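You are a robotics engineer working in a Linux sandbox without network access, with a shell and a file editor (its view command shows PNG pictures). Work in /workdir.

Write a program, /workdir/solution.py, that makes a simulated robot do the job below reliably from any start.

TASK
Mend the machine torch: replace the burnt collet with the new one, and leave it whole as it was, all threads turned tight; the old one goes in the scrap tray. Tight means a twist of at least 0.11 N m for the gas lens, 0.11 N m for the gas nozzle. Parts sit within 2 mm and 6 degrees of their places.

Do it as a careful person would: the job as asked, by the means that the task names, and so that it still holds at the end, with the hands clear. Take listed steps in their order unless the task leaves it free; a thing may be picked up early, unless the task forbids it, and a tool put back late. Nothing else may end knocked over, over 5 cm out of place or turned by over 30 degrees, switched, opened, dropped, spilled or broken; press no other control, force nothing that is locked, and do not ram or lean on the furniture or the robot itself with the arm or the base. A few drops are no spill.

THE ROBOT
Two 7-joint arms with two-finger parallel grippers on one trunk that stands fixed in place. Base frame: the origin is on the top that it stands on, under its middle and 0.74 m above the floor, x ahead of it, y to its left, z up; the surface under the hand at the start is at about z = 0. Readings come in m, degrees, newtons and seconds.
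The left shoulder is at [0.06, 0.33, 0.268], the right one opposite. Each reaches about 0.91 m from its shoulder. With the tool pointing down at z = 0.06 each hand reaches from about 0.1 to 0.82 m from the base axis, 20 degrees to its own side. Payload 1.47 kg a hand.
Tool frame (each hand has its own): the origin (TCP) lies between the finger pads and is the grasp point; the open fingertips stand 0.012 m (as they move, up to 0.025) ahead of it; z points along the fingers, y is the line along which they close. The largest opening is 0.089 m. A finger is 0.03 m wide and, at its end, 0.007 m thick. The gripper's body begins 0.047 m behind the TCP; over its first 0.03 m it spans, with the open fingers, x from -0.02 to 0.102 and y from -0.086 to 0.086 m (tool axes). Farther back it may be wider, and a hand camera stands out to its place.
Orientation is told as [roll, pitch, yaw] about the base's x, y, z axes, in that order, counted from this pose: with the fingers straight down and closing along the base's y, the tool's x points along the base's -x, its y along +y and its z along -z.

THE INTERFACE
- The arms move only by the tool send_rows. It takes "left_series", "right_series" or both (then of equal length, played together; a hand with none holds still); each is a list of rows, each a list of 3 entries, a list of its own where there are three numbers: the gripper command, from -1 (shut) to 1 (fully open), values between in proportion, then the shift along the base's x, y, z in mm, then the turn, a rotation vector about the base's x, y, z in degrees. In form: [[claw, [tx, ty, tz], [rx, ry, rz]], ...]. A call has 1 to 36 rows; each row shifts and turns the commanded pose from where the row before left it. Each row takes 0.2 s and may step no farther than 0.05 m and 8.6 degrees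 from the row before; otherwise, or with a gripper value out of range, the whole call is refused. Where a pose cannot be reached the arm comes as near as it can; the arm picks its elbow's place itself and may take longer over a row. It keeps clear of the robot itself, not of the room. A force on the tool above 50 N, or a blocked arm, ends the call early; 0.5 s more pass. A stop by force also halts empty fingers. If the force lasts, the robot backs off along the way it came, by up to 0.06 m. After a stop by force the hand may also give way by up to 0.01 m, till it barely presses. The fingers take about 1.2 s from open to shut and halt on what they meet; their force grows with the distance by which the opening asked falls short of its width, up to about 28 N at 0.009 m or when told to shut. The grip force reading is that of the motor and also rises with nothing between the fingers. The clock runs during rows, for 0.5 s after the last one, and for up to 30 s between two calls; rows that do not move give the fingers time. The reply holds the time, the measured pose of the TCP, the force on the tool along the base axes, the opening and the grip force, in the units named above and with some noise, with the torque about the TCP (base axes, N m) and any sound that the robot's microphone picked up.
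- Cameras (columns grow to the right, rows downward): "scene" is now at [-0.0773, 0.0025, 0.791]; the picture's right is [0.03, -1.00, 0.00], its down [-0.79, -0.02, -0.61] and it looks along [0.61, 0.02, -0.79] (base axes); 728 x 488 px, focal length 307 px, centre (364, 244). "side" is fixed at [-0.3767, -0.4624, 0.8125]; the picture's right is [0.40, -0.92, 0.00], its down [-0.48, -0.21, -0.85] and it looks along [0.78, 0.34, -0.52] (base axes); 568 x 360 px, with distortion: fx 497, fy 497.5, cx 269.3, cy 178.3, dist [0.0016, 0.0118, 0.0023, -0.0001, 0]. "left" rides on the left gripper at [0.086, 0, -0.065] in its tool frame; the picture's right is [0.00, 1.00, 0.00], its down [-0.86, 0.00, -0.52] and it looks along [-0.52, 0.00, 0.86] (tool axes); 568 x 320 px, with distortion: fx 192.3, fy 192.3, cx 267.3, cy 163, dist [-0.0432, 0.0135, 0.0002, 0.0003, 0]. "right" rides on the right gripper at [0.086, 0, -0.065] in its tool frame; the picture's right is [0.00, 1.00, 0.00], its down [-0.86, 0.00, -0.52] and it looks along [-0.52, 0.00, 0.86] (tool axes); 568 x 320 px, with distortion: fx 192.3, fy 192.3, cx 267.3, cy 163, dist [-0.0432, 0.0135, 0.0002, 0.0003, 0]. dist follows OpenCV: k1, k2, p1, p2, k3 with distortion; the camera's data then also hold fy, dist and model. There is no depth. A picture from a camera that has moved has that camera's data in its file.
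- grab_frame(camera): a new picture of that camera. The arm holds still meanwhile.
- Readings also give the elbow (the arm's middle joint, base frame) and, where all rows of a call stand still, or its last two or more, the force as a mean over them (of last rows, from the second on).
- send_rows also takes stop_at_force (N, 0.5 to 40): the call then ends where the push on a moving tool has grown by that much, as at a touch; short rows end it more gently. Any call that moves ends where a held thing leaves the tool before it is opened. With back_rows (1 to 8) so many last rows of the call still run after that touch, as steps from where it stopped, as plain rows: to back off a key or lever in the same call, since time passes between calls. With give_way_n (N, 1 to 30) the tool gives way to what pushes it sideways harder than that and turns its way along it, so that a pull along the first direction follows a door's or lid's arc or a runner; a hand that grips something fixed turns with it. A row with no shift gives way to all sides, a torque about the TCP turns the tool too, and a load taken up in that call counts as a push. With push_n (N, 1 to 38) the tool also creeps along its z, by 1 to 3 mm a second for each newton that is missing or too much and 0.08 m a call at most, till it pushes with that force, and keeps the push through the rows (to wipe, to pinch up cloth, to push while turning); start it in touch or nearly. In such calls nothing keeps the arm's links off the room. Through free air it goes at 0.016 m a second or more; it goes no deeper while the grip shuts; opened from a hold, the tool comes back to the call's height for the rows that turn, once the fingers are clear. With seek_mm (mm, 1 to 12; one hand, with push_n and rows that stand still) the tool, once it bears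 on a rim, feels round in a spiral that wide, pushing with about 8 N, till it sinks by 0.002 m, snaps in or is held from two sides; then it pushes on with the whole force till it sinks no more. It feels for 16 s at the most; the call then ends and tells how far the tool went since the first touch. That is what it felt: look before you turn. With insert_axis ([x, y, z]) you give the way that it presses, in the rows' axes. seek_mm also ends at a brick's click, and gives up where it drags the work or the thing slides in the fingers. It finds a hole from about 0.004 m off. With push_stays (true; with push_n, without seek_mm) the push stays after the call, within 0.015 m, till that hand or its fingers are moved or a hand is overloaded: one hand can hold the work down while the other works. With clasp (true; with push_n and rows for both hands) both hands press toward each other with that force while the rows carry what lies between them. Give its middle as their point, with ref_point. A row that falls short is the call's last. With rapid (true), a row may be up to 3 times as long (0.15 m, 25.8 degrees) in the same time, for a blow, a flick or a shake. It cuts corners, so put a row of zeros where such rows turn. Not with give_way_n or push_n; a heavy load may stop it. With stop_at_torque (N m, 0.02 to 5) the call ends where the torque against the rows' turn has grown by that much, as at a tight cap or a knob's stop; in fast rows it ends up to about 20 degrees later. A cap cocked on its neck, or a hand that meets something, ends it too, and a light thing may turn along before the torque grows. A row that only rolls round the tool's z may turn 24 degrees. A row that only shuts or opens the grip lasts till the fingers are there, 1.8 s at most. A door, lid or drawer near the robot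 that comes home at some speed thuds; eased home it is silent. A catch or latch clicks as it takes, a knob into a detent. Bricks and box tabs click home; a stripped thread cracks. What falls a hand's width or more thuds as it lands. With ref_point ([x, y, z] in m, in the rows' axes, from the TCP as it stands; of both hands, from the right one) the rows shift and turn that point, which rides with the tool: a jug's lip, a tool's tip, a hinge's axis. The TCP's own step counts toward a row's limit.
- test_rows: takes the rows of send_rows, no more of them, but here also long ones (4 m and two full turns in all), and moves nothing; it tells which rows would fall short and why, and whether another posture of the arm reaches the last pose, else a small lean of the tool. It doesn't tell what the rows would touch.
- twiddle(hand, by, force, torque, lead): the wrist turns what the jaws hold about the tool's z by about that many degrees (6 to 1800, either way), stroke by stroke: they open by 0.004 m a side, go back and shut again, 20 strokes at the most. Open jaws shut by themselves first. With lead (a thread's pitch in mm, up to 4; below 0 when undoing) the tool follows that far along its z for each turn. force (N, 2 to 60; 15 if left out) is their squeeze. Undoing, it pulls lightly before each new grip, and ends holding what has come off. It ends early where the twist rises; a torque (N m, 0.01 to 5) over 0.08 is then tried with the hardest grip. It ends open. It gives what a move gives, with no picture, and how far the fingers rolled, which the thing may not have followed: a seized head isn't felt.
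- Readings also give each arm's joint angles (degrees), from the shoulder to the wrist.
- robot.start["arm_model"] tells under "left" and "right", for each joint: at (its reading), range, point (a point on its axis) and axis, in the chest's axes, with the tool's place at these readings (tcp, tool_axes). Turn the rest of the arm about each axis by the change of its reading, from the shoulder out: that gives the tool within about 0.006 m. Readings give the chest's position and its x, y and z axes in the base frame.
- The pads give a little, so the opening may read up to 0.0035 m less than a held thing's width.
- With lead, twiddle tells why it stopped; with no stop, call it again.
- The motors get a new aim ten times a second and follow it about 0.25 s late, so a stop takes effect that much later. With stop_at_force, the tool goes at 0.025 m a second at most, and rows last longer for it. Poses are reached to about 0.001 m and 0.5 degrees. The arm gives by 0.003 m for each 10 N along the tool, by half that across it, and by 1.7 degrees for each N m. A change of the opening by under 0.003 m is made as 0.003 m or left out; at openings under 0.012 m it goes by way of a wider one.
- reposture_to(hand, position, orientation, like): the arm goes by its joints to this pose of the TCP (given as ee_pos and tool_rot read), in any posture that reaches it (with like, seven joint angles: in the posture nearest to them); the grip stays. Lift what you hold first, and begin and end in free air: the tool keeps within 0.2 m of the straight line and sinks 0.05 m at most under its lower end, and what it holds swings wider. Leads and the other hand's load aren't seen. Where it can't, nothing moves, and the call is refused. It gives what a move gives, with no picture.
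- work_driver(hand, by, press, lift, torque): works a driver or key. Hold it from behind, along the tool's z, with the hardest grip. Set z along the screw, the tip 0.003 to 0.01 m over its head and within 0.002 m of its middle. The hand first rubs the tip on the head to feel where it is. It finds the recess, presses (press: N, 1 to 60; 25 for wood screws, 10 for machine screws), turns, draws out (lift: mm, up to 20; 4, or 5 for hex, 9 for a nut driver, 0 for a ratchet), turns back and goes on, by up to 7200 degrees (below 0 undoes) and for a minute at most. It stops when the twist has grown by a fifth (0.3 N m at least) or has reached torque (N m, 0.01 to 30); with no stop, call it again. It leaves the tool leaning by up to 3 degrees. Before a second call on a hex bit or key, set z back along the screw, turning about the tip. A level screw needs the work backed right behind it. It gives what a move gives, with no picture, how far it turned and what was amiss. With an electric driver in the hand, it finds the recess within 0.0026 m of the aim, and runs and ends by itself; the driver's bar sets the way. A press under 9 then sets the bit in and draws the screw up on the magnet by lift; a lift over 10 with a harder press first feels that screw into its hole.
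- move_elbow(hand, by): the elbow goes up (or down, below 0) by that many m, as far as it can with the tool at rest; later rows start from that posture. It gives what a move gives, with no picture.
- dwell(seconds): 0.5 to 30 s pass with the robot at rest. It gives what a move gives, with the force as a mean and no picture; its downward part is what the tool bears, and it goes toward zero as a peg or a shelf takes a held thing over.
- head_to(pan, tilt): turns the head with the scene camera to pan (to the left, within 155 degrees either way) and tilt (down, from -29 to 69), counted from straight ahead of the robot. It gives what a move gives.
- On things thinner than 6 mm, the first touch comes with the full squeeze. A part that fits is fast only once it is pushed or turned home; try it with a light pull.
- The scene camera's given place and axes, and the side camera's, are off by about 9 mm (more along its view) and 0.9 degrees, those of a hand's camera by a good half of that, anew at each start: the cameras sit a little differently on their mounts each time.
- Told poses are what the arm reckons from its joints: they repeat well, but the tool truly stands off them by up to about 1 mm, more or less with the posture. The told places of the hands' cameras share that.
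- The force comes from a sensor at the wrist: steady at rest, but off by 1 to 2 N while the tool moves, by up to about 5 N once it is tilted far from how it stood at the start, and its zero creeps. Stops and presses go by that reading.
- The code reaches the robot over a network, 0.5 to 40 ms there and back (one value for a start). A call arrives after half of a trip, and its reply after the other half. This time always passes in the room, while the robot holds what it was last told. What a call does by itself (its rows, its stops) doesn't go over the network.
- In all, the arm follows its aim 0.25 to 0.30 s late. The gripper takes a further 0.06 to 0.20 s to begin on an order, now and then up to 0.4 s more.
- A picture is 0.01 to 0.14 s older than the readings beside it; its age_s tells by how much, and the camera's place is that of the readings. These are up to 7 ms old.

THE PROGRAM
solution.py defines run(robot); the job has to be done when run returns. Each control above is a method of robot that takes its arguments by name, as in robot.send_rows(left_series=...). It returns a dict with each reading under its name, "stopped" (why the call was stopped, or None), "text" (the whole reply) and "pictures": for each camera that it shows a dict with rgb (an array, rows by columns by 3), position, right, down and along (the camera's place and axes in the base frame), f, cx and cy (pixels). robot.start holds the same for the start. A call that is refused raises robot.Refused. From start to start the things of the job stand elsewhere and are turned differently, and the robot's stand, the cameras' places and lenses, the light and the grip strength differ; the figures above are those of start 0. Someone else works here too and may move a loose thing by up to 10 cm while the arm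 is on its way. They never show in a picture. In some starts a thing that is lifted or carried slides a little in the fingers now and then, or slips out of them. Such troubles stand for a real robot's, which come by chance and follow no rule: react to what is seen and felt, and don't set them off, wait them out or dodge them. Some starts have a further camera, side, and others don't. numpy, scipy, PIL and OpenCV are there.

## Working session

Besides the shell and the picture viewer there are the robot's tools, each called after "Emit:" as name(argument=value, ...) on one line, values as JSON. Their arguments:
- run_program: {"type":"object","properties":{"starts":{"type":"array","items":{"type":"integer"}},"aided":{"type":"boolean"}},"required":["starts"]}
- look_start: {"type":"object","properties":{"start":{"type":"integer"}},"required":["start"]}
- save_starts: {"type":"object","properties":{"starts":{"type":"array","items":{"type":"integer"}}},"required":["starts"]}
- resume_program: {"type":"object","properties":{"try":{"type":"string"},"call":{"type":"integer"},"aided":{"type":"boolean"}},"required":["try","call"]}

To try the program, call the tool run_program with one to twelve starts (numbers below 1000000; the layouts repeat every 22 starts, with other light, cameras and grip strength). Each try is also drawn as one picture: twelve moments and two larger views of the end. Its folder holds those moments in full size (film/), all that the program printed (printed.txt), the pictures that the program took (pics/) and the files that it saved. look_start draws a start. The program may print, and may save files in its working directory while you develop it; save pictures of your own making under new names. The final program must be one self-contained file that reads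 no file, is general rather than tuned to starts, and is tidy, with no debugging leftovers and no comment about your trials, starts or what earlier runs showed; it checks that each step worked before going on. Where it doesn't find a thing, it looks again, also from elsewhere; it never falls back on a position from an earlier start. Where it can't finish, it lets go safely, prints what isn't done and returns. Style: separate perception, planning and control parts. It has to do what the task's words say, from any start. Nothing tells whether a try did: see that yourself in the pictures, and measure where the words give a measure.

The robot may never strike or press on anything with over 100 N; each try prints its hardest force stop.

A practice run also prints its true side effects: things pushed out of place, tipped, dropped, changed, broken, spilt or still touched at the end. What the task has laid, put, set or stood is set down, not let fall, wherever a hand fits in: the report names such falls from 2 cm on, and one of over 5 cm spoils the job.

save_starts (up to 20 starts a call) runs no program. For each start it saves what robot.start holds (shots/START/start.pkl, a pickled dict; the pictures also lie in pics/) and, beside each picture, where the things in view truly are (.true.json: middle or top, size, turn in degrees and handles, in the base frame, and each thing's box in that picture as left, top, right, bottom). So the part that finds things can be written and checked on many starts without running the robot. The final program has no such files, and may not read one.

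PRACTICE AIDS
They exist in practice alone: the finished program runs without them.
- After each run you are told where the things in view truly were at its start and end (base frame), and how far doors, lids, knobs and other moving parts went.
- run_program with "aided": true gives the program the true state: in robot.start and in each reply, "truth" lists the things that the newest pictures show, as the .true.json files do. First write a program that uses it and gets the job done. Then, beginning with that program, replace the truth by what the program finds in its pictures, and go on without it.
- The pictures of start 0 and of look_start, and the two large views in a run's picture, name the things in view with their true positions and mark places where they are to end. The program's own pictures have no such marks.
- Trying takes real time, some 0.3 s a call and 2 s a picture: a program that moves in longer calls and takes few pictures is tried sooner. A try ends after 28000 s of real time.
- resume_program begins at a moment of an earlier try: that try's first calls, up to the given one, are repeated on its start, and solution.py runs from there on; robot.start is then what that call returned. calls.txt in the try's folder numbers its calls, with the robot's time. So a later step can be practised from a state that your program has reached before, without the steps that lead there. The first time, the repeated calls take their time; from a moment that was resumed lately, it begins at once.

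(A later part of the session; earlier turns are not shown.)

```bash
cd /workdir && cat src/i_job.py
```

```text
# ----------------------------------------------------------------------------
# The job
# ----------------------------------------------------------------------------

TIGHT = 0.11            # N m
FIRM = 2.2 * TIGHT      # the twist aimed at
STROKE = 220.0          # of the wrist, for each grip on a threaded part
SAFE_HEIGHT = 0.082     # over everything loose, wherever someone may have put it
SLIDE_ROOM = 0.018      # under a carried part, in case it slides down in the fingers
INSERTION_OFFSETS = (0, 0, 0.0012, -0.0012, 0)     # toward the camera, which is what it judges worst
SEARCH_RINGS = ((0, 1), (0.17, 6), (0.34, 8))     # radius, number of places
CALIBRATION_ROUND = ((-105, 0.23), (-50, 0.19), (0, 0.25), (50, 0.19), (105, 0.23))     # swing, height


class Job:
    def __init__(self, robot):
        start, self.world = robot.start, World()
        shoulders = {side: np.add(start["chest position"], start["arm_model"][side]["point"][0])
                     for side in ("left", "right")}
        self.arms = [Arm(robot, side, Planner(side, shoulders, self.world)) for side in shoulders]
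        self.arm = self.main = None     # the arm at work, and the one that suits the torch best
        self.eyes = Eyes(robot, self.world)
        self.reached = []       # where a hand has reached for the part being moved, without getting hold of it
        self.steps = [(GUIDE, self.bench, "take the wire guide off"),
                      (NOZZLE, self.bench, "unscrew the gas nozzle"),
                      (LENS, self.bench, "unscrew the gas lens"),
                      (ELECTRODE, self.holder, "pull the electrode out"),
                      (OLD_COLLET, self.tray, "put the burnt collet in the scrap tray"),
                      (NEW_COLLET, self.seat, "fit the new collet"),
                      (ELECTRODE, self.seat, "fit the electrode"),
                      (LENS, self.seat, "screw the gas lens on"),
                      (NOZZLE, self.seat, "screw the gas nozzle on"),
                      (GUIDE, self.seat, "fit the wire guide")]

    @property
    def planners(self):
        return [arm.planner for arm in sorted(self.arms, key=lambda arm: arm is not self.main)]

    def mend(self):
        try:
            self.survey()
        except Setback as setback:
            print(f"Looking about again, since {setback}.")
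            self.survey()
        for part, destination, words in list(self.steps):
            try:
                self.transfer(part, destination)
            except Trouble as trouble:
                if part is not OLD_COLLET or self.arm.load or part in self.world.fitted():
                    raise
                print(f"Going on without the burnt collet, since {trouble}.")
            else:
                self.steps.remove((part, destination, words))
                print(f"Done: {words}.")

    def withdraw(self):
        """Sets down what is still in the hand, and takes the hand away from the work."""
        if self.arm is None:
            return
        for action in (self.free_hand, self.drop_gently, self.rest):
            try:
                action()
            except (Trouble, Setback, self.arm.robot.Refused) as trouble:
                print(f"While withdrawing: {trouble}.")

    # Where parts go: each destination gives the poses that will do there

    def seat(self, part):
        return [self.world.seat(part)]

    def bench(self, part):
        return resting(part, self.main.planner.free_spot(part), [np.eye(3)])

    def holder(self, _):
        return [self.world.small_hole()]

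    def tray(self, part):
        return resting(part, self.world[TRAY].place + GROUNDS[TRAY] * UP, [np.eye(3), *part.sides])

    def parking(self, part):
        return self.holder(part) if part is ELECTRODE else self.bench(part)

    def refuge(self, part):
        """Where the part in the hand can be set down as it is held."""
        planner = self.arm.planner
        options = [resting(part, planner.free_spot(part, roomy), attitudes)
                   for attitudes in ([np.eye(3)], part.sides) for roomy in (True, False)]
        if part is ELECTRODE:   # it can't stand, and it may be the holder's hole that the trouble was with
            options = [*options[2:], self.holder(part)]
        return min(options, key=lambda berths: np.isinf(planner.placing(part, self.arm.grip, berths)[0]))

    # Looking about

    def survey(self):
        self.eyes.mounts.clear()
        for arm in self.arms:
            arm.move(arm.aim.raised(max(0.4 - arm.aim.place[2], 0)))
            arm.travel(arm.planner.rest_pose())
        self.eyes.find_torch()
        torch = self.world[TORCH].place
        self.main = min(self.arms, key=lambda arm: arm.planner.stretch(Pose(torch + 0.2 * UP, tool_axes(0))))
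        views = [self.eyes.overview, *self.use(self.main)]
        self.eyes.find_loose(views[:1], LEAFLET, torch, 0.7)
        for thing in (TRAY, HOLDER, SLOTTED_BLOCK, NEW_COLLET):
            if not self.eyes.find_loose(views, thing, torch, 0.5) and thing is not SLOTTED_BLOCK:
                self.search(thing, torch)

    def use(self, arm):
        """Brings this arm to the work and the other to rest; returns the views that calibrate its camera."""
        if self.arm not in (None, arm):
            self.rest()
        self.arm, views = arm, []
        while arm.side not in self.eyes.mounts:
            if len(views) > 2 * len(CALIBRATION_ROUND):
                raise Trouble("the torch can't be made out from the hand")
            torch, higher = self.world[TORCH].place, 0.005 * len(views)
            for swing, height in CALIBRATION_ROUND:
                over = Pose(torch + (height + higher) * UP, tool_axes(arm.planner.bearing(torch) + swing))
                arm.travel(arm.planner.within_reach(over))
                views.append(self.eyes.hand(arm))
            self.eyes.calibrate(arm.side, views)
        return views

    def rest(self):
        self.arm.travel(self.arm.planner.rest_pose())

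    def look_at(self, spot, height):
        """Views of a spot from up to three sides; the other arm takes them if it gets there much better."""
        arms = [self.arm] if self.arm.load else self.arms
        options = [(arm, arm.planner.viewpoints(spot, height, arm.opening)) for arm in arms]
        arm, tools = max(options, key=lambda option: len(option[1]) + 1.5 * (option[0] is self.arm))
        views = []
        for tool in tools:
            self.use(arm)
            try:
                arm.travel(tool)
            except Slip:
                raise
            except Setback:
                continue
            views.append(self.eyes.hand(arm))
        return views

    def search(self, thing, near):
        """Looks for a thing from above, ever farther round where it was; for a part also from close by."""
        tried = []
        for radius, count in SEARCH_RINGS:
            for bearing in np.arange(count) * 360 / count:
                centre = Pose.level(*near[:2], 0, bearing)((radius, 0, 0))
                views = self.look_at(centre, 0.23)
                if not views:
                    continue
                if not isinstance(thing, Part):
                    if self.eyes.find_loose(views, thing, centre, 0.3, self.arm.held):
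                        return
                    continue
                self.eyes.track(views[len(views) // 2])
                for spot in self.eyes.leads(views, thing, centre):
                    if all(apart(spot, other) > 0.025 for other in tried):
                        tried.append(spot)
                        close = self.look_at(spot, 0.11)
                        if len(close) > 1 and self.eyes.find_part(
                                close, thing, spot, lambda pose: self.tries_at(thing, pose) < 4):
                            return
        raise Trouble(f"the {thing.name} is nowhere to be seen")

    # Moving parts

    def transfer(self, part, destination):
        """Takes a part to its destination in as many stages as it needs. After a setback it finds the part anew."""
        unsure, fell = False, None
        for _ in range(12):
            try:
                if unsure:
                    self.free_hand()
                    self.search(part, self.world[part].place if part in self.world else fell)
                    if fell is None and self.may_stay(part, destination):
                        return
                stage = self.next_stage(part, destination)
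                self.pick(part, stage)
                self.put(part, stage)
                if stage == destination:
                    return
                unsure = not upright(self.world[part])  # once laid down, it may roll
            except Setback as setback:
                print(f"Trying again, since {setback}.")
                unsure, fell = True, setback.place if isinstance(setback, Slip) else fell
        raise Trouble(f"the {part.name} could not be moved")

    def tries_at(self, part, pose):
        return sum(np.linalg.norm(pose(part.middle) - place) < 0.01 for place in self.reached)

    def may_stay(self, part, destination):
        """Whether a part that is to come off the torch is where it is wanted."""
        pose, bearer = self.world[part], self.world.bearer(destination(part)[0].place)
        there = self.world.bearer(pose.place) is bearer and (upright(pose) or bearer is TRAY)
        return there and destination != self.seat

    def next_stage(self, part, destination):
        """A part goes to its seat only from a true stand, and one that is hard to take on is first moved elsewhere."""
        pose = self.world[part]
        if destination == self.seat and not self.world.socket(pose) and angle(pose.axes[:, 2], UP) > 2:
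            destination = self.parking
        stop = stopover(self.planners, part, pose, destination(part))
        return destination if stop is None else lambda _: [stop]

    def free_hand(self):
        """Sets down a part that is being carried, or lets go of one that is not, and rises clear."""
        arm, part = self.arm, self.arm.load
        if part and part not in self.world:
            self.put(part, self.refuge)
        elif part or arm.asked_opening == 0:
            arm.open(arm.opening + 0.012)
        arm.feel(arm.planner.within_reach(arm.aim.raised(0.05)), 10)

    def drop_gently(self):
        """As a last resort, lowers a part to the bench however it is held."""
        arm = self.arm
        if arm.load:
            arm.travel(Pose(arm.planner.free_spot(arm.load, roomy=True) + 0.16 * UP, arm.aim.axes))
            arm.feel(arm.aim.raised(-0.15), 2)
            arm.open(arm.opening + FINGER_ROOM)
            self.free_hand()

    def pick(self, part, destination):
        self.reached.append(self.world[part](part.middle))
        grasp = self.approach(part, destination)
        arm, pose = self.arm, self.world[part]
        leeway = 0.0 if upright(pose) else 0.003    # beside a lying part the fingers may meet the ground
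        if arm.feel(grasp.raised(-leeway), 4) and (not leeway or arm.tool.place[2] > grasp.place[2] + leeway):
            raise Setback(f"a finger has met something by the {part.name}")
        arm.shut_on(part, grip_on(part, pose, Pose(arm.tool.place, grasp.axes)))
        self.reached.clear()
        if part.thread and part in self.world.fitted():
            self.unscrew(part, grasp)
        if arm.feel(arm.aim.raised(max(rise(self.world, part, arm.aim * arm.grip), 0)), 8):
            raise Setback(f"the {part.name} has stuck")
        del self.world[part]
        arm.planner.failed.clear()
        arm.move(arm.planner.within_reach(arm.aim.raised(SLIDE_ROOM)))

    def approach(self, part, destination):
        """Brings an open hand just over the part; returns the pose for the grasp, as the part is seen from there."""
        for _ in range(4):
            planned = self.world[part]
            planner, grasp = best_grasp(self.planners, part, planned, destination(part))
            if grasp.tool is None or (self.tries_at(part, planned) > 3 and not self.world.socket(planned)):
                self.dislodge(part)
                raise Setback(f"the {part.name} had to be pushed into the open")
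            arm = next(arm for arm in self.arms if arm.planner is planner)
            self.use(arm)
            planner.failed.append(grasp.tool)   # till it has worked
            arm.open(grasp.opening)
            arm.travel(planner.within_reach(hovering(grasp.tool, max(part.top(planned) + 0.012, SAFE_HEIGHT))))
            view = self.eyes.hand(arm)
            if not self.eyes.track(view):
                break
            planner.failed.pop()
        else:
            raise Setback("things keep moving")
        socket = self.world.socket(planned)
        seen = self.eyes.refine([view], socket or part) if socket or angle(planned.axes[:, 2], UP) < 2 else True
        if part is ELECTRODE and socket is HOLDER:
            seen = self.eyes.measure_lean([view, *self.side_views()])
        if (not seen or self.eyes.misses(view, part)) and self.tries_at(part, planned) < 2:
            raise Setback(f"the {part.name} is not where it was")
        tool = self.world[part] * planned.inverse() * grasp.tool
        arm.move(hovering(tool, part.top(planned) + 0.008))
        return tool

    def dislodge(self, part):
        """Pushes a loose part that the fingers can't get round toward the open."""
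        pose = self.world[part]
        arm, shove = min(((arm, arm.planner.shove(part, pose)) for arm in self.arms),
                         key=lambda option: option[1].cost + 3 * (option[0] is not self.arm))
        if shove.tool is None or self.world.socket(pose):
            raise Trouble(f"no hand can take the {part.name} where it has to go")
        self.use(arm)
        arm.open(0.0)
        arm.travel(arm.planner.within_reach(hovering(shove.tool, SAFE_HEIGHT)))
        arm.move(shove.tool.raised(0.025))
        if arm.feel(shove.tool.raised(-0.003), 3):
            arm.move(arm.aim.raised(0.001))
        if arm.tool.place[2] < shove.tool.place[2] + 0.003:
            arm.feel(arm.aim.shifted(shove.shift), 8)
            self.world[part] = pose.shifted(0.7 * shove.shift)
            arm.move(arm.aim.shifted(0.003 * UP - 0.1 * shove.shift))
        arm.move(arm.planner.within_reach(arm.aim.raised(0.04)))

    def side_views(self):
        arm, views = self.arm, []
        for tool in [arm.planner.within_reach(arm.aim * Pose((0, aside, 0))) for aside in (-0.05, 0.05)]:
            if arm.planner.allows(tool, arm.opening):
                arm.travel(tool)
                views.append(self.eyes.hand(arm))
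        return views

    def put(self, part, destination):
        arm = self.arm
        goal = self.carry(part, destination)
        socket = self.world.socket(goal * arm.grip)
        if socket:
            goal = self.insert(part, goal, socket)
        elif arm.feel(goal.raised(0.008), 4) or not arm.feel(goal.raised(-0.010), 2, 0.002):
            raise Setback(f"the {part.name} has not met the ground where it should")
        self.world[part] = goal * arm.grip
        if part.thread and socket:
            self.screw_on(part, goal)
        arm.open(arm.opening + FINGER_ROOM)
        if tilt_of(arm.aim) > 25:
            arm.move(arm.planner.within_reach(arm.aim * Pose((0, 0, -0.035))))
        arm.move(arm.planner.within_reach(hovering(arm.aim, part.top(self.world[part]) + 0.012)))
        if upright(self.world[part]) and self.eyes.misses(self.eyes.hand(arm), part):
            raise Setback(f"the {part.name} is not where it was put")

    def carry(self, part, destination):
        """Brings the held part over its destination; returns the tool's pose that holds it there."""
        arm = self.arm
        for _ in range(4):
            cost, goal = arm.planner.placing(part, arm.grip, destination(part))
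            if np.isinf(cost):
                raise Setback(f"the {part.name} can't be put down from this grasp")
            berth = goal * arm.grip
            height = max(rise(self.world, part, berth) + SLIDE_ROOM, SAFE_HEIGHT - part.bottom(berth))
            arm.travel(arm.planner.within_reach(goal.raised(height)))
            view = self.eyes.hand(arm)
            if upright(berth):
                self.eyes.check_grip(arm, view)
            if self.eyes.track(view, arm.held):
                continue
            bearer = self.world.bearer(berth.place)
            if bearer is None:
                return berth * arm.grip.inverse()
            before = self.world[bearer]
            if self.eyes.refine([view], bearer, arm.held) or bearer is TORCH:
                return self.world[bearer] * before.inverse() * berth * arm.grip.inverse()
            self.search(bearer, before.place)
        raise Setback("things keep moving")

    def insert(self, part, goal, socket):
        """Lowers the part home, or to the start of its thread; returns the tool's pose that holds it home."""
        arm, berth = self.arm, goal * self.arm.grip
        entry, rim = rise(self.world, part, berth), HOLE_DEPTH if socket is HOLDER else part.entry
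        for attempt, aside in enumerate(INSERTION_OFFSETS):
            if attempt or socket is HOLDER:
                arm.move(goal.raised(entry + 0.010))
                view, before = self.eyes.hand(arm), self.world[socket]
                self.eyes.check_grip(arm, view, pressed=attempt > 0)
                self.eyes.refine([view], socket, arm.held)
                berth = self.world[socket] * before.inverse() * berth
                goal = (berth * arm.grip.inverse()).shifted(turn("z", goal.yaw) @ (aside, 0, 0))
            arm.move(goal.raised(entry + 0.006))
            on_rim = part is ELECTRODE and arm.feel(goal.raised(rim - 0.005), 2, 0.001)   # a harder touch tips it
            if not on_rim and not arm.feel(goal.raised(part.thread - 0.010), 3, 0.004):
                arm.move(goal.raised(entry))
                raise Setback(f"the {part.name} has met nothing")
            if part is not ELECTRODE and arm.tool.place[2] - goal.place[2] - part.thread > 0.0018:
                arm.seek()
            short = arm.tool.place[2] - goal.place[2] - part.thread
            if short < 0.005:
                arm.grip = goal.raised(short).inverse() * berth
                return goal.raised(short)
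            if on_rim:
                arm.grip = arm.tool.inverse() * (arm.tool * arm.grip).raised(rim - short)
                goal = berth * arm.grip.inverse()
            arm.move(arm.aim.raised(max(goal.place[2] + entry - arm.aim.place[2], 0.003)))
        raise Setback(f"the {part.name} has not gone home")

    # Threads

    def rewind(self, part, place, swing):
        """Lets go of a threaded part and takes it again with the wrist turned to this swing."""
        arm, grip = self.arm, self.arm.grip
        arm.open(part.span(grip.axes[1]) + 0.014)
        arm.roll(swing - arm.swing, 23)
        arm.move(Pose(place, tool_axes(arm.aim.yaw)))
        arm.shut_on(part, grip)

    def unscrew(self, part, grasp):
        arm, risen = self.arm, self.world[part].place[2] - part.seat[2]
        home = grasp.place - risen * UP
        for _ in range(12):
            stroke = STROKE / 2 - arm.swing
            arm.roll(stroke, 15, THREAD_PITCH)
            risen += stroke * THREAD_PITCH / 360
            if risen > part.thread and not arm.resists_pull():
                return
            self.rewind(part, home + min(risen, part.thread) * UP, -STROKE / 2)
        raise Trouble(f"the {part.name} does not come off its thread")

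    def screw_on(self, part, goal):
        """Turns the part till it bears well over the twist asked; a smaller margin does if the fingers slip."""
        arm, sunk, twists = self.arm, 0.0, []
        for _ in range(12):
            self.rewind(part, goal.place + max(part.thread - sunk, 0) * UP, STROKE / 2)
            before, near_seat = arm.swing, sunk > part.thread - 0.8 * THREAD_PITCH
            if arm.roll(-STROKE, 6.5 if near_seat else 12, THREAD_PITCH, stop_at_torque=0.07):
                twists.append(self.tighten())
            sunk += (before - arm.swing) * THREAD_PITCH / 360
            if max(twists, default=0) > (FIRM if len(twists) < 3 else 1.35 * TIGHT):
                if sunk < 0.6 * part.thread:
                    raise Setback(f"the {part.name} has jammed on its thread")
                return
        raise Setback(f"the {part.name} does not come tight")

    def tighten(self):
        """Turns on by small steps; returns the highest twist that the part has borne over two of them."""
        arm, twists, borne = self.arm, [], 0.0
        while borne <= FIRM and len(twists) < 20 and arm.swing > -STROKE / 2 - 20:
            arm.roll(-2, 2)
            twists.append(arm.reading("wrist_torque")[2])
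            if len(twists) > 1:
                borne = max(borne, min(twists[-2:]))
            if len(twists) > 3 and np.mean(twists[-4:]) < 0.04:
                break
        return borne


def run(robot):
    job = Job(robot)
    try:
        job.mend()
    except (Trouble, Setback, robot.Refused) as trouble:
        print(f"Stopped, since {trouble}.")
    job.withdraw()
    for *_, words in job.steps:
        print(f"Not done: {words}.")
```

```bash
cd /workdir && cat src/g_plan.py src/h_arm.py
```

```text
# ----------------------------------------------------------------------------
# Planning
# ----------------------------------------------------------------------------

FINGER_REACH = 0.0245    # from the TCP to the tips of nearly shut fingers
FINGER_HALF_WIDTH = 0.013
FINGER_ROOM = 0.020      # how much wider than a part the fingers open round it
TIGHT_ROOM = 0.006       # the same, where other things leave no more
FULL_OPENING = 0.0887
UPPER_ARM, FOREARM, WRIST_BACK, WRIST_ASIDE, ARM_STRETCH = 0.298, 0.351, 0.247, 0.076, 0.632
MOST_SWING = 115.0       # of the hand's camera, from pointing away from the shoulder
MOST_TILT = 65.0
ROW_TURN = 8.0
LEAST_BEND = 20.0        # of the wrist; a straighter one may flip over


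def tool_axes(yaw, tilt=0.0):
    """The fingers point down, tilted toward the camera's side, which lies at `yaw`."""
    return turn("z", yaw) @ turn("y", -tilt) @ np.diag([1.0, -1.0, -1.0])


def tilt_of(tool):
    return float(np.degrees(np.arccos(np.clip(-tool.axes[2, 2], -1, 1))))


def tilt_cost(tilt):
    return (tilt / 12) ** 2 if tilt < MOST_TILT else np.inf


def tips_height(tool):
    return tool((0, 0, FINGER_REACH))[2] - FINGER_HALF_WIDTH * abs(tool.axes[2, 0])


def hovering(tool, height):
    """The pose from which open fingers come down to this one, square to their closing line, with tips this high."""
    way = UP - tool.axes[2, 1] * tool.axes[:, 1]
    return tool.shifted(max(height - tips_height(tool), 0) * way / way[2])


def hand_balls(opening):
    """Balls (x, y, z, radius) that fill out the hand, in the tool's frame."""
    balls = [(0.086, 0, -0.068, 0.024), (0.05, 0, -0.085, 0.015),
             (0, 0, -0.13, 0.048), (0, 0, -0.18, 0.045), (0, 0, -0.24, 0.055)]
    for side in (-1, 1):
        balls += [(x, side * (opening / 2 + 0.004), z, 0.0045)
                  for x in (-0.011, 0, 0.011) for z in (0.019, 0.010, 0.001)]
        balls += [(x, side * (opening / 2 + 0.007), -0.012, 0.009) for x in (-0.007, 0.007)]
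        balls += [(0, side * (opening / 2 + 0.013), -0.030, 0.017), (0, side * (opening / 2 + 0.022), -0.058, 0.020),
                  (0, side * 0.035, -0.068, 0.022), (0, side * 0.02, -0.09, 0.04)]
    return np.array(balls)


def held_balls(part, grip):
    corners = np.vstack([piece[::4] if len(piece) > 8 else piece for piece in part.shape])
    return np.column_stack([grip(corners), np.zeros(len(corners))])


def between(start, end, spin, share):
    """The pose part way along a straight move that turns by `spin` about the vertical."""
    rest = turn("z", -spin) @ end.axes @ start.axes.T
    lean = Rotation.from_rotvec(share * Rotation.from_matrix(rest).as_rotvec()).as_matrix()
    return Pose(start.place + share * (end.place - start.place), turn("z", share * spin) @ lean @ start.axes)


def steps(start, end, spin, length):
    """Poses evenly along a straight move, no more than this length and a row's turn apart; the last is its end."""
    rest = Rotation.from_matrix(turn("z", -spin) @ end.axes @ start.axes.T).magnitude()
    count = max(np.linalg.norm(end.place - start.place) / length, (abs(spin) + np.degrees(rest)) / ROW_TURN, 1)
    count = int(np.ceil(count))
    return [between(start, end, spin, (k + 1) / count) for k in range(count)]


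def waypoints(start, legs, length):
    """The poses of all the steps along these legs (pose, spin), from the start on. Each leg ends with a pause."""
    tools = [start]
    for goal, spin in legs:
        tools += steps(tools[-1], goal, spin, length) + [goal]
    return tools


def rise(world, part, pose):
    """How far a part has to rise from this pose till it is free to move sideways."""
    bearer = world.bearer(pose.place)
    if world.socket(pose) is TORCH:
        return part.seat[2] + part.entry + 0.007 - pose.place[2]
    return max(0.015, bearer.height + 0.008 - part.bottom(pose)) if bearer in (HOLDER, TRAY) else 0.015


def resting(part, spot, attitudes):
    """The poses in which a part rests on a spot with one of these attitudes, whichever way it faces."""
    return [part.at_rest(spot, turn("z", yaw) @ axes) for axes in attitudes
            for yaw in range(0, 360 if part.symmetry or axes[2, 2] < 0.9 else 1, 30)]


def upright_grasps(part, pose, exact):
    """Lists of the tool's poses for taking a standing part, each with a penalty. `exact` ones suit its seat."""
    for aside in (0,) if exact else (0, -0.009, 0.009):
        for tilt in (0,) if exact and part.thread else (0, 10, 20, 30, 40):
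            tips = (0, 0, part.pinch + 0.005 * np.tan(np.radians(tilt)))
            yield 10 * (aside != 0), [pose * Pose(tips, tool_axes(yaw, tilt)) * Pose((aside, 0, -FINGER_REACH))
                                      for yaw in range(0, 360, 180 if part.symmetry else 15)]


def fallen_grasps(part, pose):
    """Lists of the tool's poses for taking a part that is not upright, each with one closing line and a penalty."""
    axes = part.unspun(pose).axes
    lines = [(axes @ turn("z", spin)[:, 1], part.holds, 0) for spin in range(0, 180, 90 if part.symmetry else 30)]
    if not part.symmetry and part is not ELECTRODE:
        lines.append((axes[:, 2], [part.height / 2], 3))
    most_slope = max(0.3, min(abs(line[2]) for line, *_ in lines))
    # Square-ended fingers tend to ride over the electrode, where their corners get hold of it.
    leans = (((0,), 15 * (part is ELECTRODE)), ((-20, 20, -35, 35, -45, 45, -55, 55), 0))
    for bite, shallow in ((0.006, 0), (0.003, 3), (0.0, 6 if part is ELECTRODE else 20)):
        for line, holds, endwise in (entry for entry in lines if abs(entry[0][2]) <= most_slope):
            down = line[2] * line - UP
            down /= np.linalg.norm(down)
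            for (tilts, blunt), (rank, hold) in product(leans, enumerate(holds)):
                attitudes = [np.column_stack([np.cross(across, down), across, down]) @ turn("y", tilt)
                             for across in (line, -line) for tilt in tilts]
                for aside in (0, bite - FINGER_HALF_WIDTH, FINGER_HALF_WIDTH - bite):
                    pad = Pose((aside, 0, FINGER_REACH - bite)).inverse()
                    yield (shallow + endwise + blunt + 50 * line[2] ** 2 + rank + (aside != 0),
                           [Pose(pose((0, 0, hold)), attitude) * pad for attitude in attitudes])


def grip_on(part, pose, tool):
    """The part's pose in the tool's frame once the fingers have shut on it and centred it."""
    grip = tool.inverse() * pose
    return Pose(grip.place * (1, 0, 1) - (0, part.ends(grip.axes[1]).mean(), 0), grip.axes)


def holding(part, grip, berth):
    """The tool's poses that hold a part at this berth. A round part may be spun about its axis."""
    if part.symmetry:
        spins = [0]
    else:
        spins = range(0, 360, 15) if upright(berth) else [heading(-berth.axes[2]) - heading(grip.axes[2])]
    return [berth * Pose(axes=turn("z", spin)) * grip.inverse() for spin in spins]


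@dataclass
class Grasp:
    cost: float = np.inf
    tool: Pose = None
    opening: float = 0.0


@dataclass
class Shove:
    cost: float = np.inf
    tool: Pose = None
    shift: np.ndarray = None


class Planner:
    """Chooses one arm's poses and ways among the things in `world` (thing: pose)."""

    def __init__(self, side, shoulders, world):
        self.side, self.world = side, world
        self.shoulder = shoulders[side]
        self.fixtures = [(HEAD_POST, Pose()), *((ARM_FOOT if other == side else RESTING_ARM, Pose.level(*at[:2]))
                                                for other, at in shoulders.items())]
        self.failed = []    # grasps that have not worked

    def bearing(self, place):
        return heading(place - self.shoulder)

    def swing(self, tool):
        return wrap(tool.yaw - self.bearing(tool.place))

    def wrist(self, tool):
        """Where the forearm ends."""
        along = tool.axes[:, 2]
        back = self.shoulder - tool.place
        inward = back - (back @ along) * along
        return tool.place - WRIST_BACK * along + WRIST_ASIDE * inward / np.linalg.norm(inward)

    def stretch(self, tool):
        """How far the arm's two long links have to span."""
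        return float(np.linalg.norm(self.wrist(tool) - self.shoulder))

    def bend(self, tool):
        """How much more steeply than the forearm the fingers point down, with the elbow up."""
        span, stretch = self.wrist(tool) - self.shoulder, self.stretch(tool)
        cosine = (stretch ** 2 + FOREARM ** 2 - UPPER_ARM ** 2) / (2 * stretch * FOREARM)
        outward = tool.axes[:, 2] @ turn("z", self.bearing(tool.place))[:, 0]
        return np.degrees(np.arctan2(-tool.axes[2, 2], outward) + np.arcsin(span[2] / stretch)
                          - np.arccos(np.clip(cosine, -1, 1)))

    def highest_elbow(self, tool):
        span, stretch = self.wrist(tool) - self.shoulder, self.stretch(tool)
        cosine = (stretch ** 2 + UPPER_ARM ** 2 - FOREARM ** 2) / (2 * stretch * UPPER_ARM)
        return self.shoulder[2] + UPPER_ARM * np.sin(np.arcsin(span[2] / stretch) + np.arccos(np.clip(cosine, -1, 1)))

    def elbow_room(self, tool):
        """How much nearer to the shoulder the wrist may come before the arm is folded up."""
        return apart(tool((0, 0, -WRIST_BACK)), self.shoulder) - 0.19

    def reaches(self, tool):
        return self.elbow_room(tool) > 0 and self.stretch(tool) <= ARM_STRETCH and self.bend(tool) > LEAST_BEND

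    def gaps(self, tools, balls, things):
        """For each pose, the room that the hand and forearm leave to each of the things, fixtures and bench."""
        centres = []
        for tool in tools:
            wrist = self.wrist(tool)
            forearm = wrist + np.outer((0, 0.14, 0.28, 0.42), self.shoulder + 0.2 * UP - wrist)
            centres.append(np.vstack([tool(balls[:, :3]), forearm]))
        centres, radii = np.vstack(centres), np.concatenate([balls[:, 3], np.full(4, 0.06)])
        things = [*things.items(), *self.fixtures, (BENCH, Pose())]
        return np.column_stack([(thing.distance(pose.inverse()(centres)).reshape(len(tools), -1) - radii).min(1)
                                - 0.01 * (thing is LEAFLET) for thing, pose in things])

    def costs(self, tools, opening, things, lift=0.0):
        """How awkward each pose is among these things, with room to rise from it; infinite if it can't be taken."""
        costs = np.full(len(tools), np.inf)
        fit = [k for k, tool in enumerate(tools) if tilt_of(tool) < MOST_TILT and abs(self.swing(tool)) <= MOST_SWING
               and self.reaches(tool) and self.reaches(tool.raised(lift))]
        if fit:
            gaps = self.gaps([tools[k].raised(h) for k in fit for h in (0, lift)], hand_balls(opening), things)
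            for k, gap in zip(fit, gaps.reshape(len(fit), 2, -1).min(1)):
                if gap.min() > 0.002:
                    costs[k] = (4 * (np.maximum(1 - gap[:-1] / 0.035, 0) ** 2).sum() + tilt_cost(tilt_of(tools[k]))
                                + 0.5 * (self.swing(tools[k]) / MOST_SWING) ** 2
                                + max(self.stretch(tools[k]) - 0.60, 0) / 0.04)
        return costs

    def allows(self, tool, opening):
        return bool(np.isfinite(self.costs([tool], opening, self.world)[0]))

    def open_above(self, tool, opening, things):
        """Whether the hand can come down to this pose without meeting anything that overhangs."""
        column = [hovering(tool, height) for height in (0.03, 0.045, 0.06, 0.075, 0.09)]
        return self.gaps(column, hand_balls(opening), things).min() > 0.001

    def obstacles(self, part, pose):
        """The things to keep clear of, when the hand has to come close to a part with this pose."""
        socket = self.world.socket(pose)
        return self.world.without(part, *([socket, *self.world.riders(socket)] if socket else []))

    def placing(self, part, grip, berths):
        """The least cost of holding the part at one of these berths, and the tool's pose for it."""
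        tools = [tool for berth in berths for tool in holding(part, grip, berth)]
        costs = self.costs([tool.raised(0.003) for tool in tools], part.span(grip.axes[1]) + FINGER_ROOM,
                           self.obstacles(part, berths[0]), rise(self.world, part, berths[0]))
        return float(costs.min()), tools[int(np.argmin(costs))]

    def grasp(self, part, pose, berths, most=np.inf):
        """The best grasp, at less than the `most` cost, for taking the part from this pose to one of these berths."""
        if upright(pose):
            exact = TORCH in (self.world.socket(pose), self.world.socket(berths[0]))
            options, things = list(upright_grasps(part, pose, exact)), self.obstacles(part, pose)
        else:
            options, things = list(fallen_grasps(part, pose)), {**self.world, part: pose}
        stands, best = all(map(upright, berths)), Grasp(most)
        for room, cramped in ((FINGER_ROOM, 0), (TIGHT_ROOM, 20)):
            for penalty, tools in options:
                opening, penalty = part.span(tools[0].axes[:, 1] @ pose.axes) + room, penalty + cramped
                tools = [tool for tool in tools if penalty + tilt_cost(tilt_of(tool))
                         + (tilt_cost(angle(tool.axes[:, 2], -pose.axes[:, 2])) if stands else 0) < best.cost]
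                costs = self.costs(tools, opening, things, rise(self.world, part, pose)) + penalty
                for cost, tool in sorted(zip(costs, tools), key=lambda option: option[0]):
                    cost += 10 * sum(np.linalg.norm(tool.place - other.place) < 0.005
                                     and np.trace(tool.axes.T @ other.axes) > 2.97 for other in self.failed)
                    if cost < best.cost and self.open_above(tool, opening, things):
                        cost += self.placing(part, grip_on(part, pose, tool), berths)[0]
                        best = Grasp(cost, tool, opening) if cost < best.cost else best
        return best if best.tool else Grasp()

    def within_reach(self, tool):
        """This pose, drawn in toward the shoulder as far as it has to be."""
        inward = turn("z", self.bearing(tool.place)) @ (-0.005, 0, 0)
        while self.stretch(tool) > ARM_STRETCH and apart(tool.place, self.shoulder) > 0.3:
            tool = tool.shifted(inward)
        return tool

    def route(self, start, goal, spin, height, ahead):
        """Legs (pose, spin) up to a height, across and down. It turns with little tilt, so far `ahead` of the robot."""
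        first, last = (self.within_reach(end.raised(max(height - end.place[2], 0))) for end in (start, goal))
        if not ahead and (max(tilt_of(start), tilt_of(goal)) < 12 or abs(spin) < 20):
            return [(first, 0.0), (last, spin), (goal, 0.0)]
        second, third = (self.within_reach(Pose((max(end.place[0], ahead), *end.place[1:]), tool_axes(end.yaw)))
                         for end in (first, last))
        return [(first, 0.0), (second, 0.0), (third, spin), (last, 0.0), (goal, 0.0)]

    def ways(self, start, goal, swing, balls, things):
        """Yields the routes that keep the hand clear, the lowest first, and then the least tight of the others.

        `swing` is the camera's present swing, with the full turns that the wrist has made.
        """
        def rooms(tools):
            return np.column_stack([self.gaps(tools, balls, things), [self.elbow_room(tool) for tool in tools]])

        spin = wrap(self.bearing(goal.place) - self.bearing(start.place)) + self.swing(goal) - swing
        wanted, tight = np.minimum(rooms([start, goal]).min(0) - 0.003, 0.025), []
        for ahead, height in product((0.0, 0.3), np.arange(min(start.place[2], goal.place[2]), 0.46, 0.03)):
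            legs = self.route(start, goal, spin, height, ahead)
            lack = (wanted - rooms(waypoints(start, legs, 0.012))).max()
            if lack <= 0:
                yield legs
            else:
                tight.append((lack, legs))
        yield from (legs for _, legs in sorted(tight, key=lambda option: option[0])[:3])

    def viewpoints(self, spot, height, opening):
        """Poses, at least this high over a spot, from which the hand's camera looks at it from up to three sides."""
        poses = []
        for swing in (-95, 0, 95):
            axes = tool_axes(self.bearing(spot) + swing)
            wanted = [Pose(spot + z * UP + axes[:, 0] * (0.6 * z - 0.047), axes) for z in np.arange(height, 0.3, 0.03)]
            tools = [self.within_reach(tool) for tool in wanted]
            costs, gaps = self.costs(tools, opening, self.world), self.gaps(tools, hand_balls(opening), self.world)
            poses += [tool for tool, aim, cost, gap in zip(tools, wanted, costs, gaps.min(1))
                      if cost < 6 and gap > 0.018 and apart(tool.place, aim.place) < height][:1]
        return poses

    def rest_pose(self):
        """Out to its own side, clear of the work and of the scene camera's view."""
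        bearing = 65.0 * np.sign(self.shoulder[1])
        place = self.shoulder + turn("z", bearing) @ (0.33, 0, 0.15)
        return Pose(place, tool_axes(bearing - 90.0 * np.sign(bearing)))

    def openness(self, part, spots, roomy):
        """How well the hand gets at the part on each of these spots of the bench; if `roomy`, a tilted hand."""
        wanted, stretch = (0.14, 0.52) if roomy else (0.09, 0.59)
        room = np.min([thing.distance(pose.inverse()(spots + height * UP)) - girth
                       for thing, pose in [*self.world.items(), *self.fixtures] if thing is not part
                       for height, girth in ((0.005, 0.0), (0.12, 0.04))], axis=0)
        return [min(gap, wanted) - 0.1 * apart(spot, self.world[TORCH].place)
                - 2 * max(self.stretch(Pose(spot + 0.15 * UP, tool_axes(0))) - stretch, 0)
                - max(0.28 - apart(spot, self.shoulder), 0) - max(0.2 - apart(spot, (0, 0)), 0)
                for spot, gap in zip(spots, room)]

    def free_spot(self, part, roomy=False):
        """An open place near the torch for the part."""
        spots = self.world[TORCH](list(product(np.linspace(-0.4, 0.4, 41), np.linspace(-0.22, 0.22, 23), [0])))
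        return spots[int(np.argmax(self.openness(part, spots, roomy)))]

    def shove(self, part, pose):
        """The best push with shut fingers for bringing a loose part into the open."""
        others, best = self.world.without(part), Shove()
        points, middle = pose(part.skin[part.colour][0]), pose(part.middle) * (1, 1, 0)
        shifts = [turn("z", bearing) @ (length, 0, 0) for bearing in range(0, 360, 15) for length in (0.03, 0.06)]
        before, *after = self.openness(part, middle + np.array([np.zeros(3), *shifts]), False)
        for loss, shift in sorted(zip(300 * np.subtract(before, after), shifts), key=lambda option: option[0]):
            gaps = [min(thing.distance(at.inverse()(points + share * shift)).min() for thing, at in others.items())
                    for share in np.linspace(0, 1, 6)]
            if min(gaps) < min(gaps[0], 0) - 0.002:
                continue
            frame = Pose.level(*middle[:2], part.bottom(pose) + 0.002, heading(shift))
            ahead, across, _ = frame.inverse()(points).T
            for back, aside in product((0.010, 0.018, 0.030), np.linspace(across.min(), across.max(), 5)):
                cost = loss + 200 * abs(aside)
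                if cost < min(best.cost, 10):
                    toe = frame((ahead[np.abs(across - aside) < 0.01].min() - back, aside, 0))
                    stroke = shift + back * frame.axes[:, 0]
                    awkward, tool = self.sweeping(part, toe, stroke)
                    best = min(best, Shove(cost + 0.3 * awkward, tool, stroke), key=lambda option: option.cost)
        return best

    def sweeping(self, part, toe, stroke):
        """The least cost of sweeping the fingers' lowest edge from this point onto the part, and the tool's pose."""
        attitudes = [tool_axes(yaw, tilt) for yaw in range(0, 360, 20) for tilt in (0, -20, 20, -35, 35, -50, 50)]
        tools = [Pose(toe, axes) * Pose((FINGER_HALF_WIDTH * np.sign(axes[2, 0]), 0, -FINGER_REACH))
                 for axes in attitudes]
        costs = self.costs(tools, 0.0, self.world, 0.03)
        for share in (1.0, 0.3, 0.65):
            fit = np.flatnonzero(np.isfinite(costs))
            later = self.costs([tools[k].shifted(share * stroke) for k in fit], 0.0, self.world.without(part))
            costs[fit] = np.maximum(costs[fit], later)
        return next(((cost, tool) for cost, tool in sorted(zip(costs, tools), key=lambda option: option[0])
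                     if np.isinf(cost) or self.open_above(tool, 0.0, self.world)), (np.inf, None))


def best_grasp(planners, part, pose, berths, most=np.inf):
    """The planner whose arm suits best for this move, and its grasp. The first planner is preferred."""
    first, best = planners[0], planners[0].grasp(part, pose, berths, most)
    other = planners[1].grasp(part, pose, berths, min(best.cost, most) - 3)
    return (planners[1], replace(other, cost=other.cost + 3)) if other.tool else (first, best)


def stopover(planners, part, pose, berths):
    """A pose on the bench from which the part is more easily taken to these berths; None if there is no need."""
    least, stop = best_grasp(planners, part, pose, berths)[1].cost, None
    if least < 45 or (part is ELECTRODE and upright(pose)):
        return None
    spots = {tuple(planner.free_spot(part, roomy=not upright(pose))) for planner in planners}
    attitudes = [np.eye(3)] if upright(pose) else [part.levelled(pose, [side]) for side in part.sides]
    attitudes = sorted(attitudes, key=lambda axes: -axes[2] @ pose.axes[2])[:2]
    for option in (option for spot in spots for option in resting(part, spot, attitudes)):
        cost = 5 + best_grasp(planners, part, option, berths, least - 5)[1].cost
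        if cost < least:
            cost += best_grasp(planners, part, pose, [option], least - cost)[1].cost
            least, stop = (cost, option) if cost < least else (least, stop)
    if np.isinf(least):     # it may take more stages: first into the open as it is, then off its head
        for spot in spots:
            far, headlong = apart(spot, pose.place) > 0.05, pose.axes[2, 2] < -0.9
            for option in resting(part, spot, [part.levelled(pose, part.attitudes)] if far else attitudes * int(headlong)):
                cost = best_grasp(planners, part, pose, [option], least)[1].cost
                least, stop = (cost, option) if cost < least else (least, stop)
    return stop


# ----------------------------------------------------------------------------
# Control
# ----------------------------------------------------------------------------

STILL = (np.zeros(3), np.zeros(3))
MOST_ROWS = 36


def moves_through(tools):
    """The (shift, turn) pairs that lead from each of these poses to the next."""
    return [(b.place - a.place, Rotation.from_matrix(b.axes @ a.axes.T).as_rotvec(degrees=True))
            for a, b in zip(tools, tools[1:])]


class Arm:
    """Moves one arm and its gripper. `aim` is the commanded pose and `tool` the measured one."""

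    def __init__(self, robot, side, planner):
        self.robot, self.side, self.planner = robot, side, planner
        self.readings = robot.start
        self.aim, self.asked_opening = self.tool, self.opening
        self.load, self.grip = None, None
        model = robot.start["arm_model"][side]
        self.wrist_sense = -np.sign(np.dot(model["axis"][6], model["tool_axes"][2]))

    def reading(self, name):
        return np.array(self.readings[f"{self.side}_{name}"], float)

    @property
    def tool(self):
        axes = Rotation.from_euler("xyz", self.reading("tool_rot"), degrees=True).as_matrix()
        return Pose(self.reading("ee_pos"), axes @ np.diag([-1.0, 1.0, -1.0]))

    @property
    def opening(self):
        return float(self.reading("width"))

    @property
    def swing(self):
        """The camera's swing from pointing away from the shoulder, as the wrist is wound."""
        wound = self.wrist_sense * self.reading("joint angles")[6]
        return wound + wrap(self.planner.swing(self.tool) - wound)

    @property
    def held(self):
        """The part in the hand, if there is one, with its pose."""
        return {self.load: self.tool * self.grip} if self.load else {}

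    def holds(self, part, grip):
        return -0.0033 - part.taper < self.opening - part.span(grip.axes[1]) < 0.002

    def rows(self, moves):
        """These (shift, turn) pairs as the robot takes them."""
        claw = float(np.clip(2 * self.asked_opening / FULL_OPENING - 1, -1, 1))
        rows = [[claw, np.round(1000 * shift, 1).tolist(), spin.tolist()] for shift, spin in moves]
        return {f"{self.side}_series": rows}

    def send(self, moves, **options):
        """Plays (shift, turn) rows as far as the arm follows them, and tells whether something stopped them."""
        # The robot takes shifts in tenths of a millimetre, so each row makes up for the one before.
        totals = np.round(np.cumsum([np.zeros(3)] + [shift for shift, _ in moves], axis=0), 4)
        moves = list(zip(np.diff(totals, axis=0), (spin for _, spin in moves)))
        for first in range(0, len(moves), MOST_ROWS):
            batch, before = moves[first:first + MOST_ROWS], self.aim
            self.readings = self.robot.send_rows(**self.rows(batch), **options)
            for shift, spin in batch:
                self.aim = Pose(self.aim.place + shift,
                                Rotation.from_rotvec(spin, degrees=True).as_matrix() @ self.aim.axes)
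            stopped = self.readings["stopped"]
            short = "out of reach" in self.readings["text"] or np.linalg.norm(self.aim.place - self.tool.place) > 0.005
            if stopped and "on the row's line" in stopped:
                way = self.aim.place - before.place
                self.aim = before.shifted(way * ((self.tool.place - before.place) @ way) / (way @ way + 1e-12))
            elif stopped or short or "push_n" in options:
                self.aim = self.tool
            if self.load and not self.holds(self.load, self.grip):
                part, self.load = self.load, None
                raise Slip(part, self.tool.place)
            if stopped or short:
                break
        return bool(stopped)

    def follow(self, legs, pace, **options):
        """Goes straight from pose to pose; each leg is (pose, spin about the vertical)."""
        return self.send(moves_through(waypoints(self.aim, legs, pace)), **options)

    def can_follow(self, legs):
        """Asks the robot whether these legs are in reach and clear of its own body."""
        tools = waypoints(self.aim, legs, 0.03)
        picked = np.linspace(0, len(tools) - 1, min(len(tools), MOST_ROWS + 1)).round().astype(int)
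        return "fall short" not in self.robot.test_rows(**self.rows(moves_through([tools[k] for k in picked])))["text"]

    def go(self, legs, pace):
        """Follows the legs through free air. A push may have left the robot's aim off; that is made up for."""
        goal = legs[-1][0]
        for _ in range(2):
            if self.follow(legs, pace):
                raise Setback("the hand has met something")
            miss = np.linalg.norm(self.tool.place - goal.place)
            if miss < 0.0015:
                return
            self.aim, legs = self.tool, [(goal, 0.0)]
        if miss > 0.004:
            raise Setback("the arm has fallen short")

    def move(self, goal):
        self.go([(goal, wrap(goal.yaw - self.aim.yaw))], 0.03)

    def travel(self, goal):
        """Goes round and over the things on the bench to this pose."""
        sag = self.planner.highest_elbow(self.tool) - self.reading("elbow")[2]
        if sag > 0.1:
            self.readings = self.robot.move_elbow(hand=self.side, by=float(sag))
            self.aim = self.tool
        balls = hand_balls(self.opening)
        if self.load:
            balls = np.vstack([balls, held_balls(self.load, self.grip)])
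        ways = self.planner.ways(self.aim, goal, self.swing, balls, self.planner.world.without(self.load))
        legs = next(filter(self.can_follow, ways), None)
        if legs is None:
            raise Setback("the arm has no way to its goal")
        self.go(legs, 0.03 if self.load else 0.04)

    def feel(self, goal, force, pace=0.005):
        """Goes slowly toward the goal, and tells whether it touched something on the way."""
        return self.follow([(goal, wrap(goal.yaw - self.aim.yaw))], pace, stop_at_force=force)

    def seek(self, force=6):
        """Feels round in a spiral till the held part sinks, then pushes it home."""
        self.send([STILL] * 2, push_n=force, seek_mm=4, insert_axis=[0, 0, -1])

    def roll(self, degrees, rate, lead=0.0, **options):
        """Turns about the vertical, rising by `lead` for each turn to the left."""
        count = int(np.ceil(abs(degrees) / rate))
        row = (lead * degrees / 360 / max(count, 1) * UP, degrees / max(count, 1) * UP)
        return self.send([row] * count + [STILL], **options)

    def resists_pull(self):
        """Lifts the held part a little, and comes down again if it holds the hand back."""
        self.send([STILL] * 2)
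        before = self.reading("force")[2]
        self.send([(0.003 * UP, np.zeros(3)), STILL, STILL])
        resists = self.reading("force")[2] < before - 4
        if resists:
            self.send([(-0.003 * UP, np.zeros(3)), STILL])
        return resists

    def open(self, opening):
        self.load, self.asked_opening = None, opening
        self.send([STILL])

    def shut_on(self, part, grip):
        self.asked_opening = 0.0
        self.send([STILL])
        if not self.holds(part, grip):
            raise Setback(f"the fingers have missed the {part.name}")
        self.load, self.grip = part, grip
```

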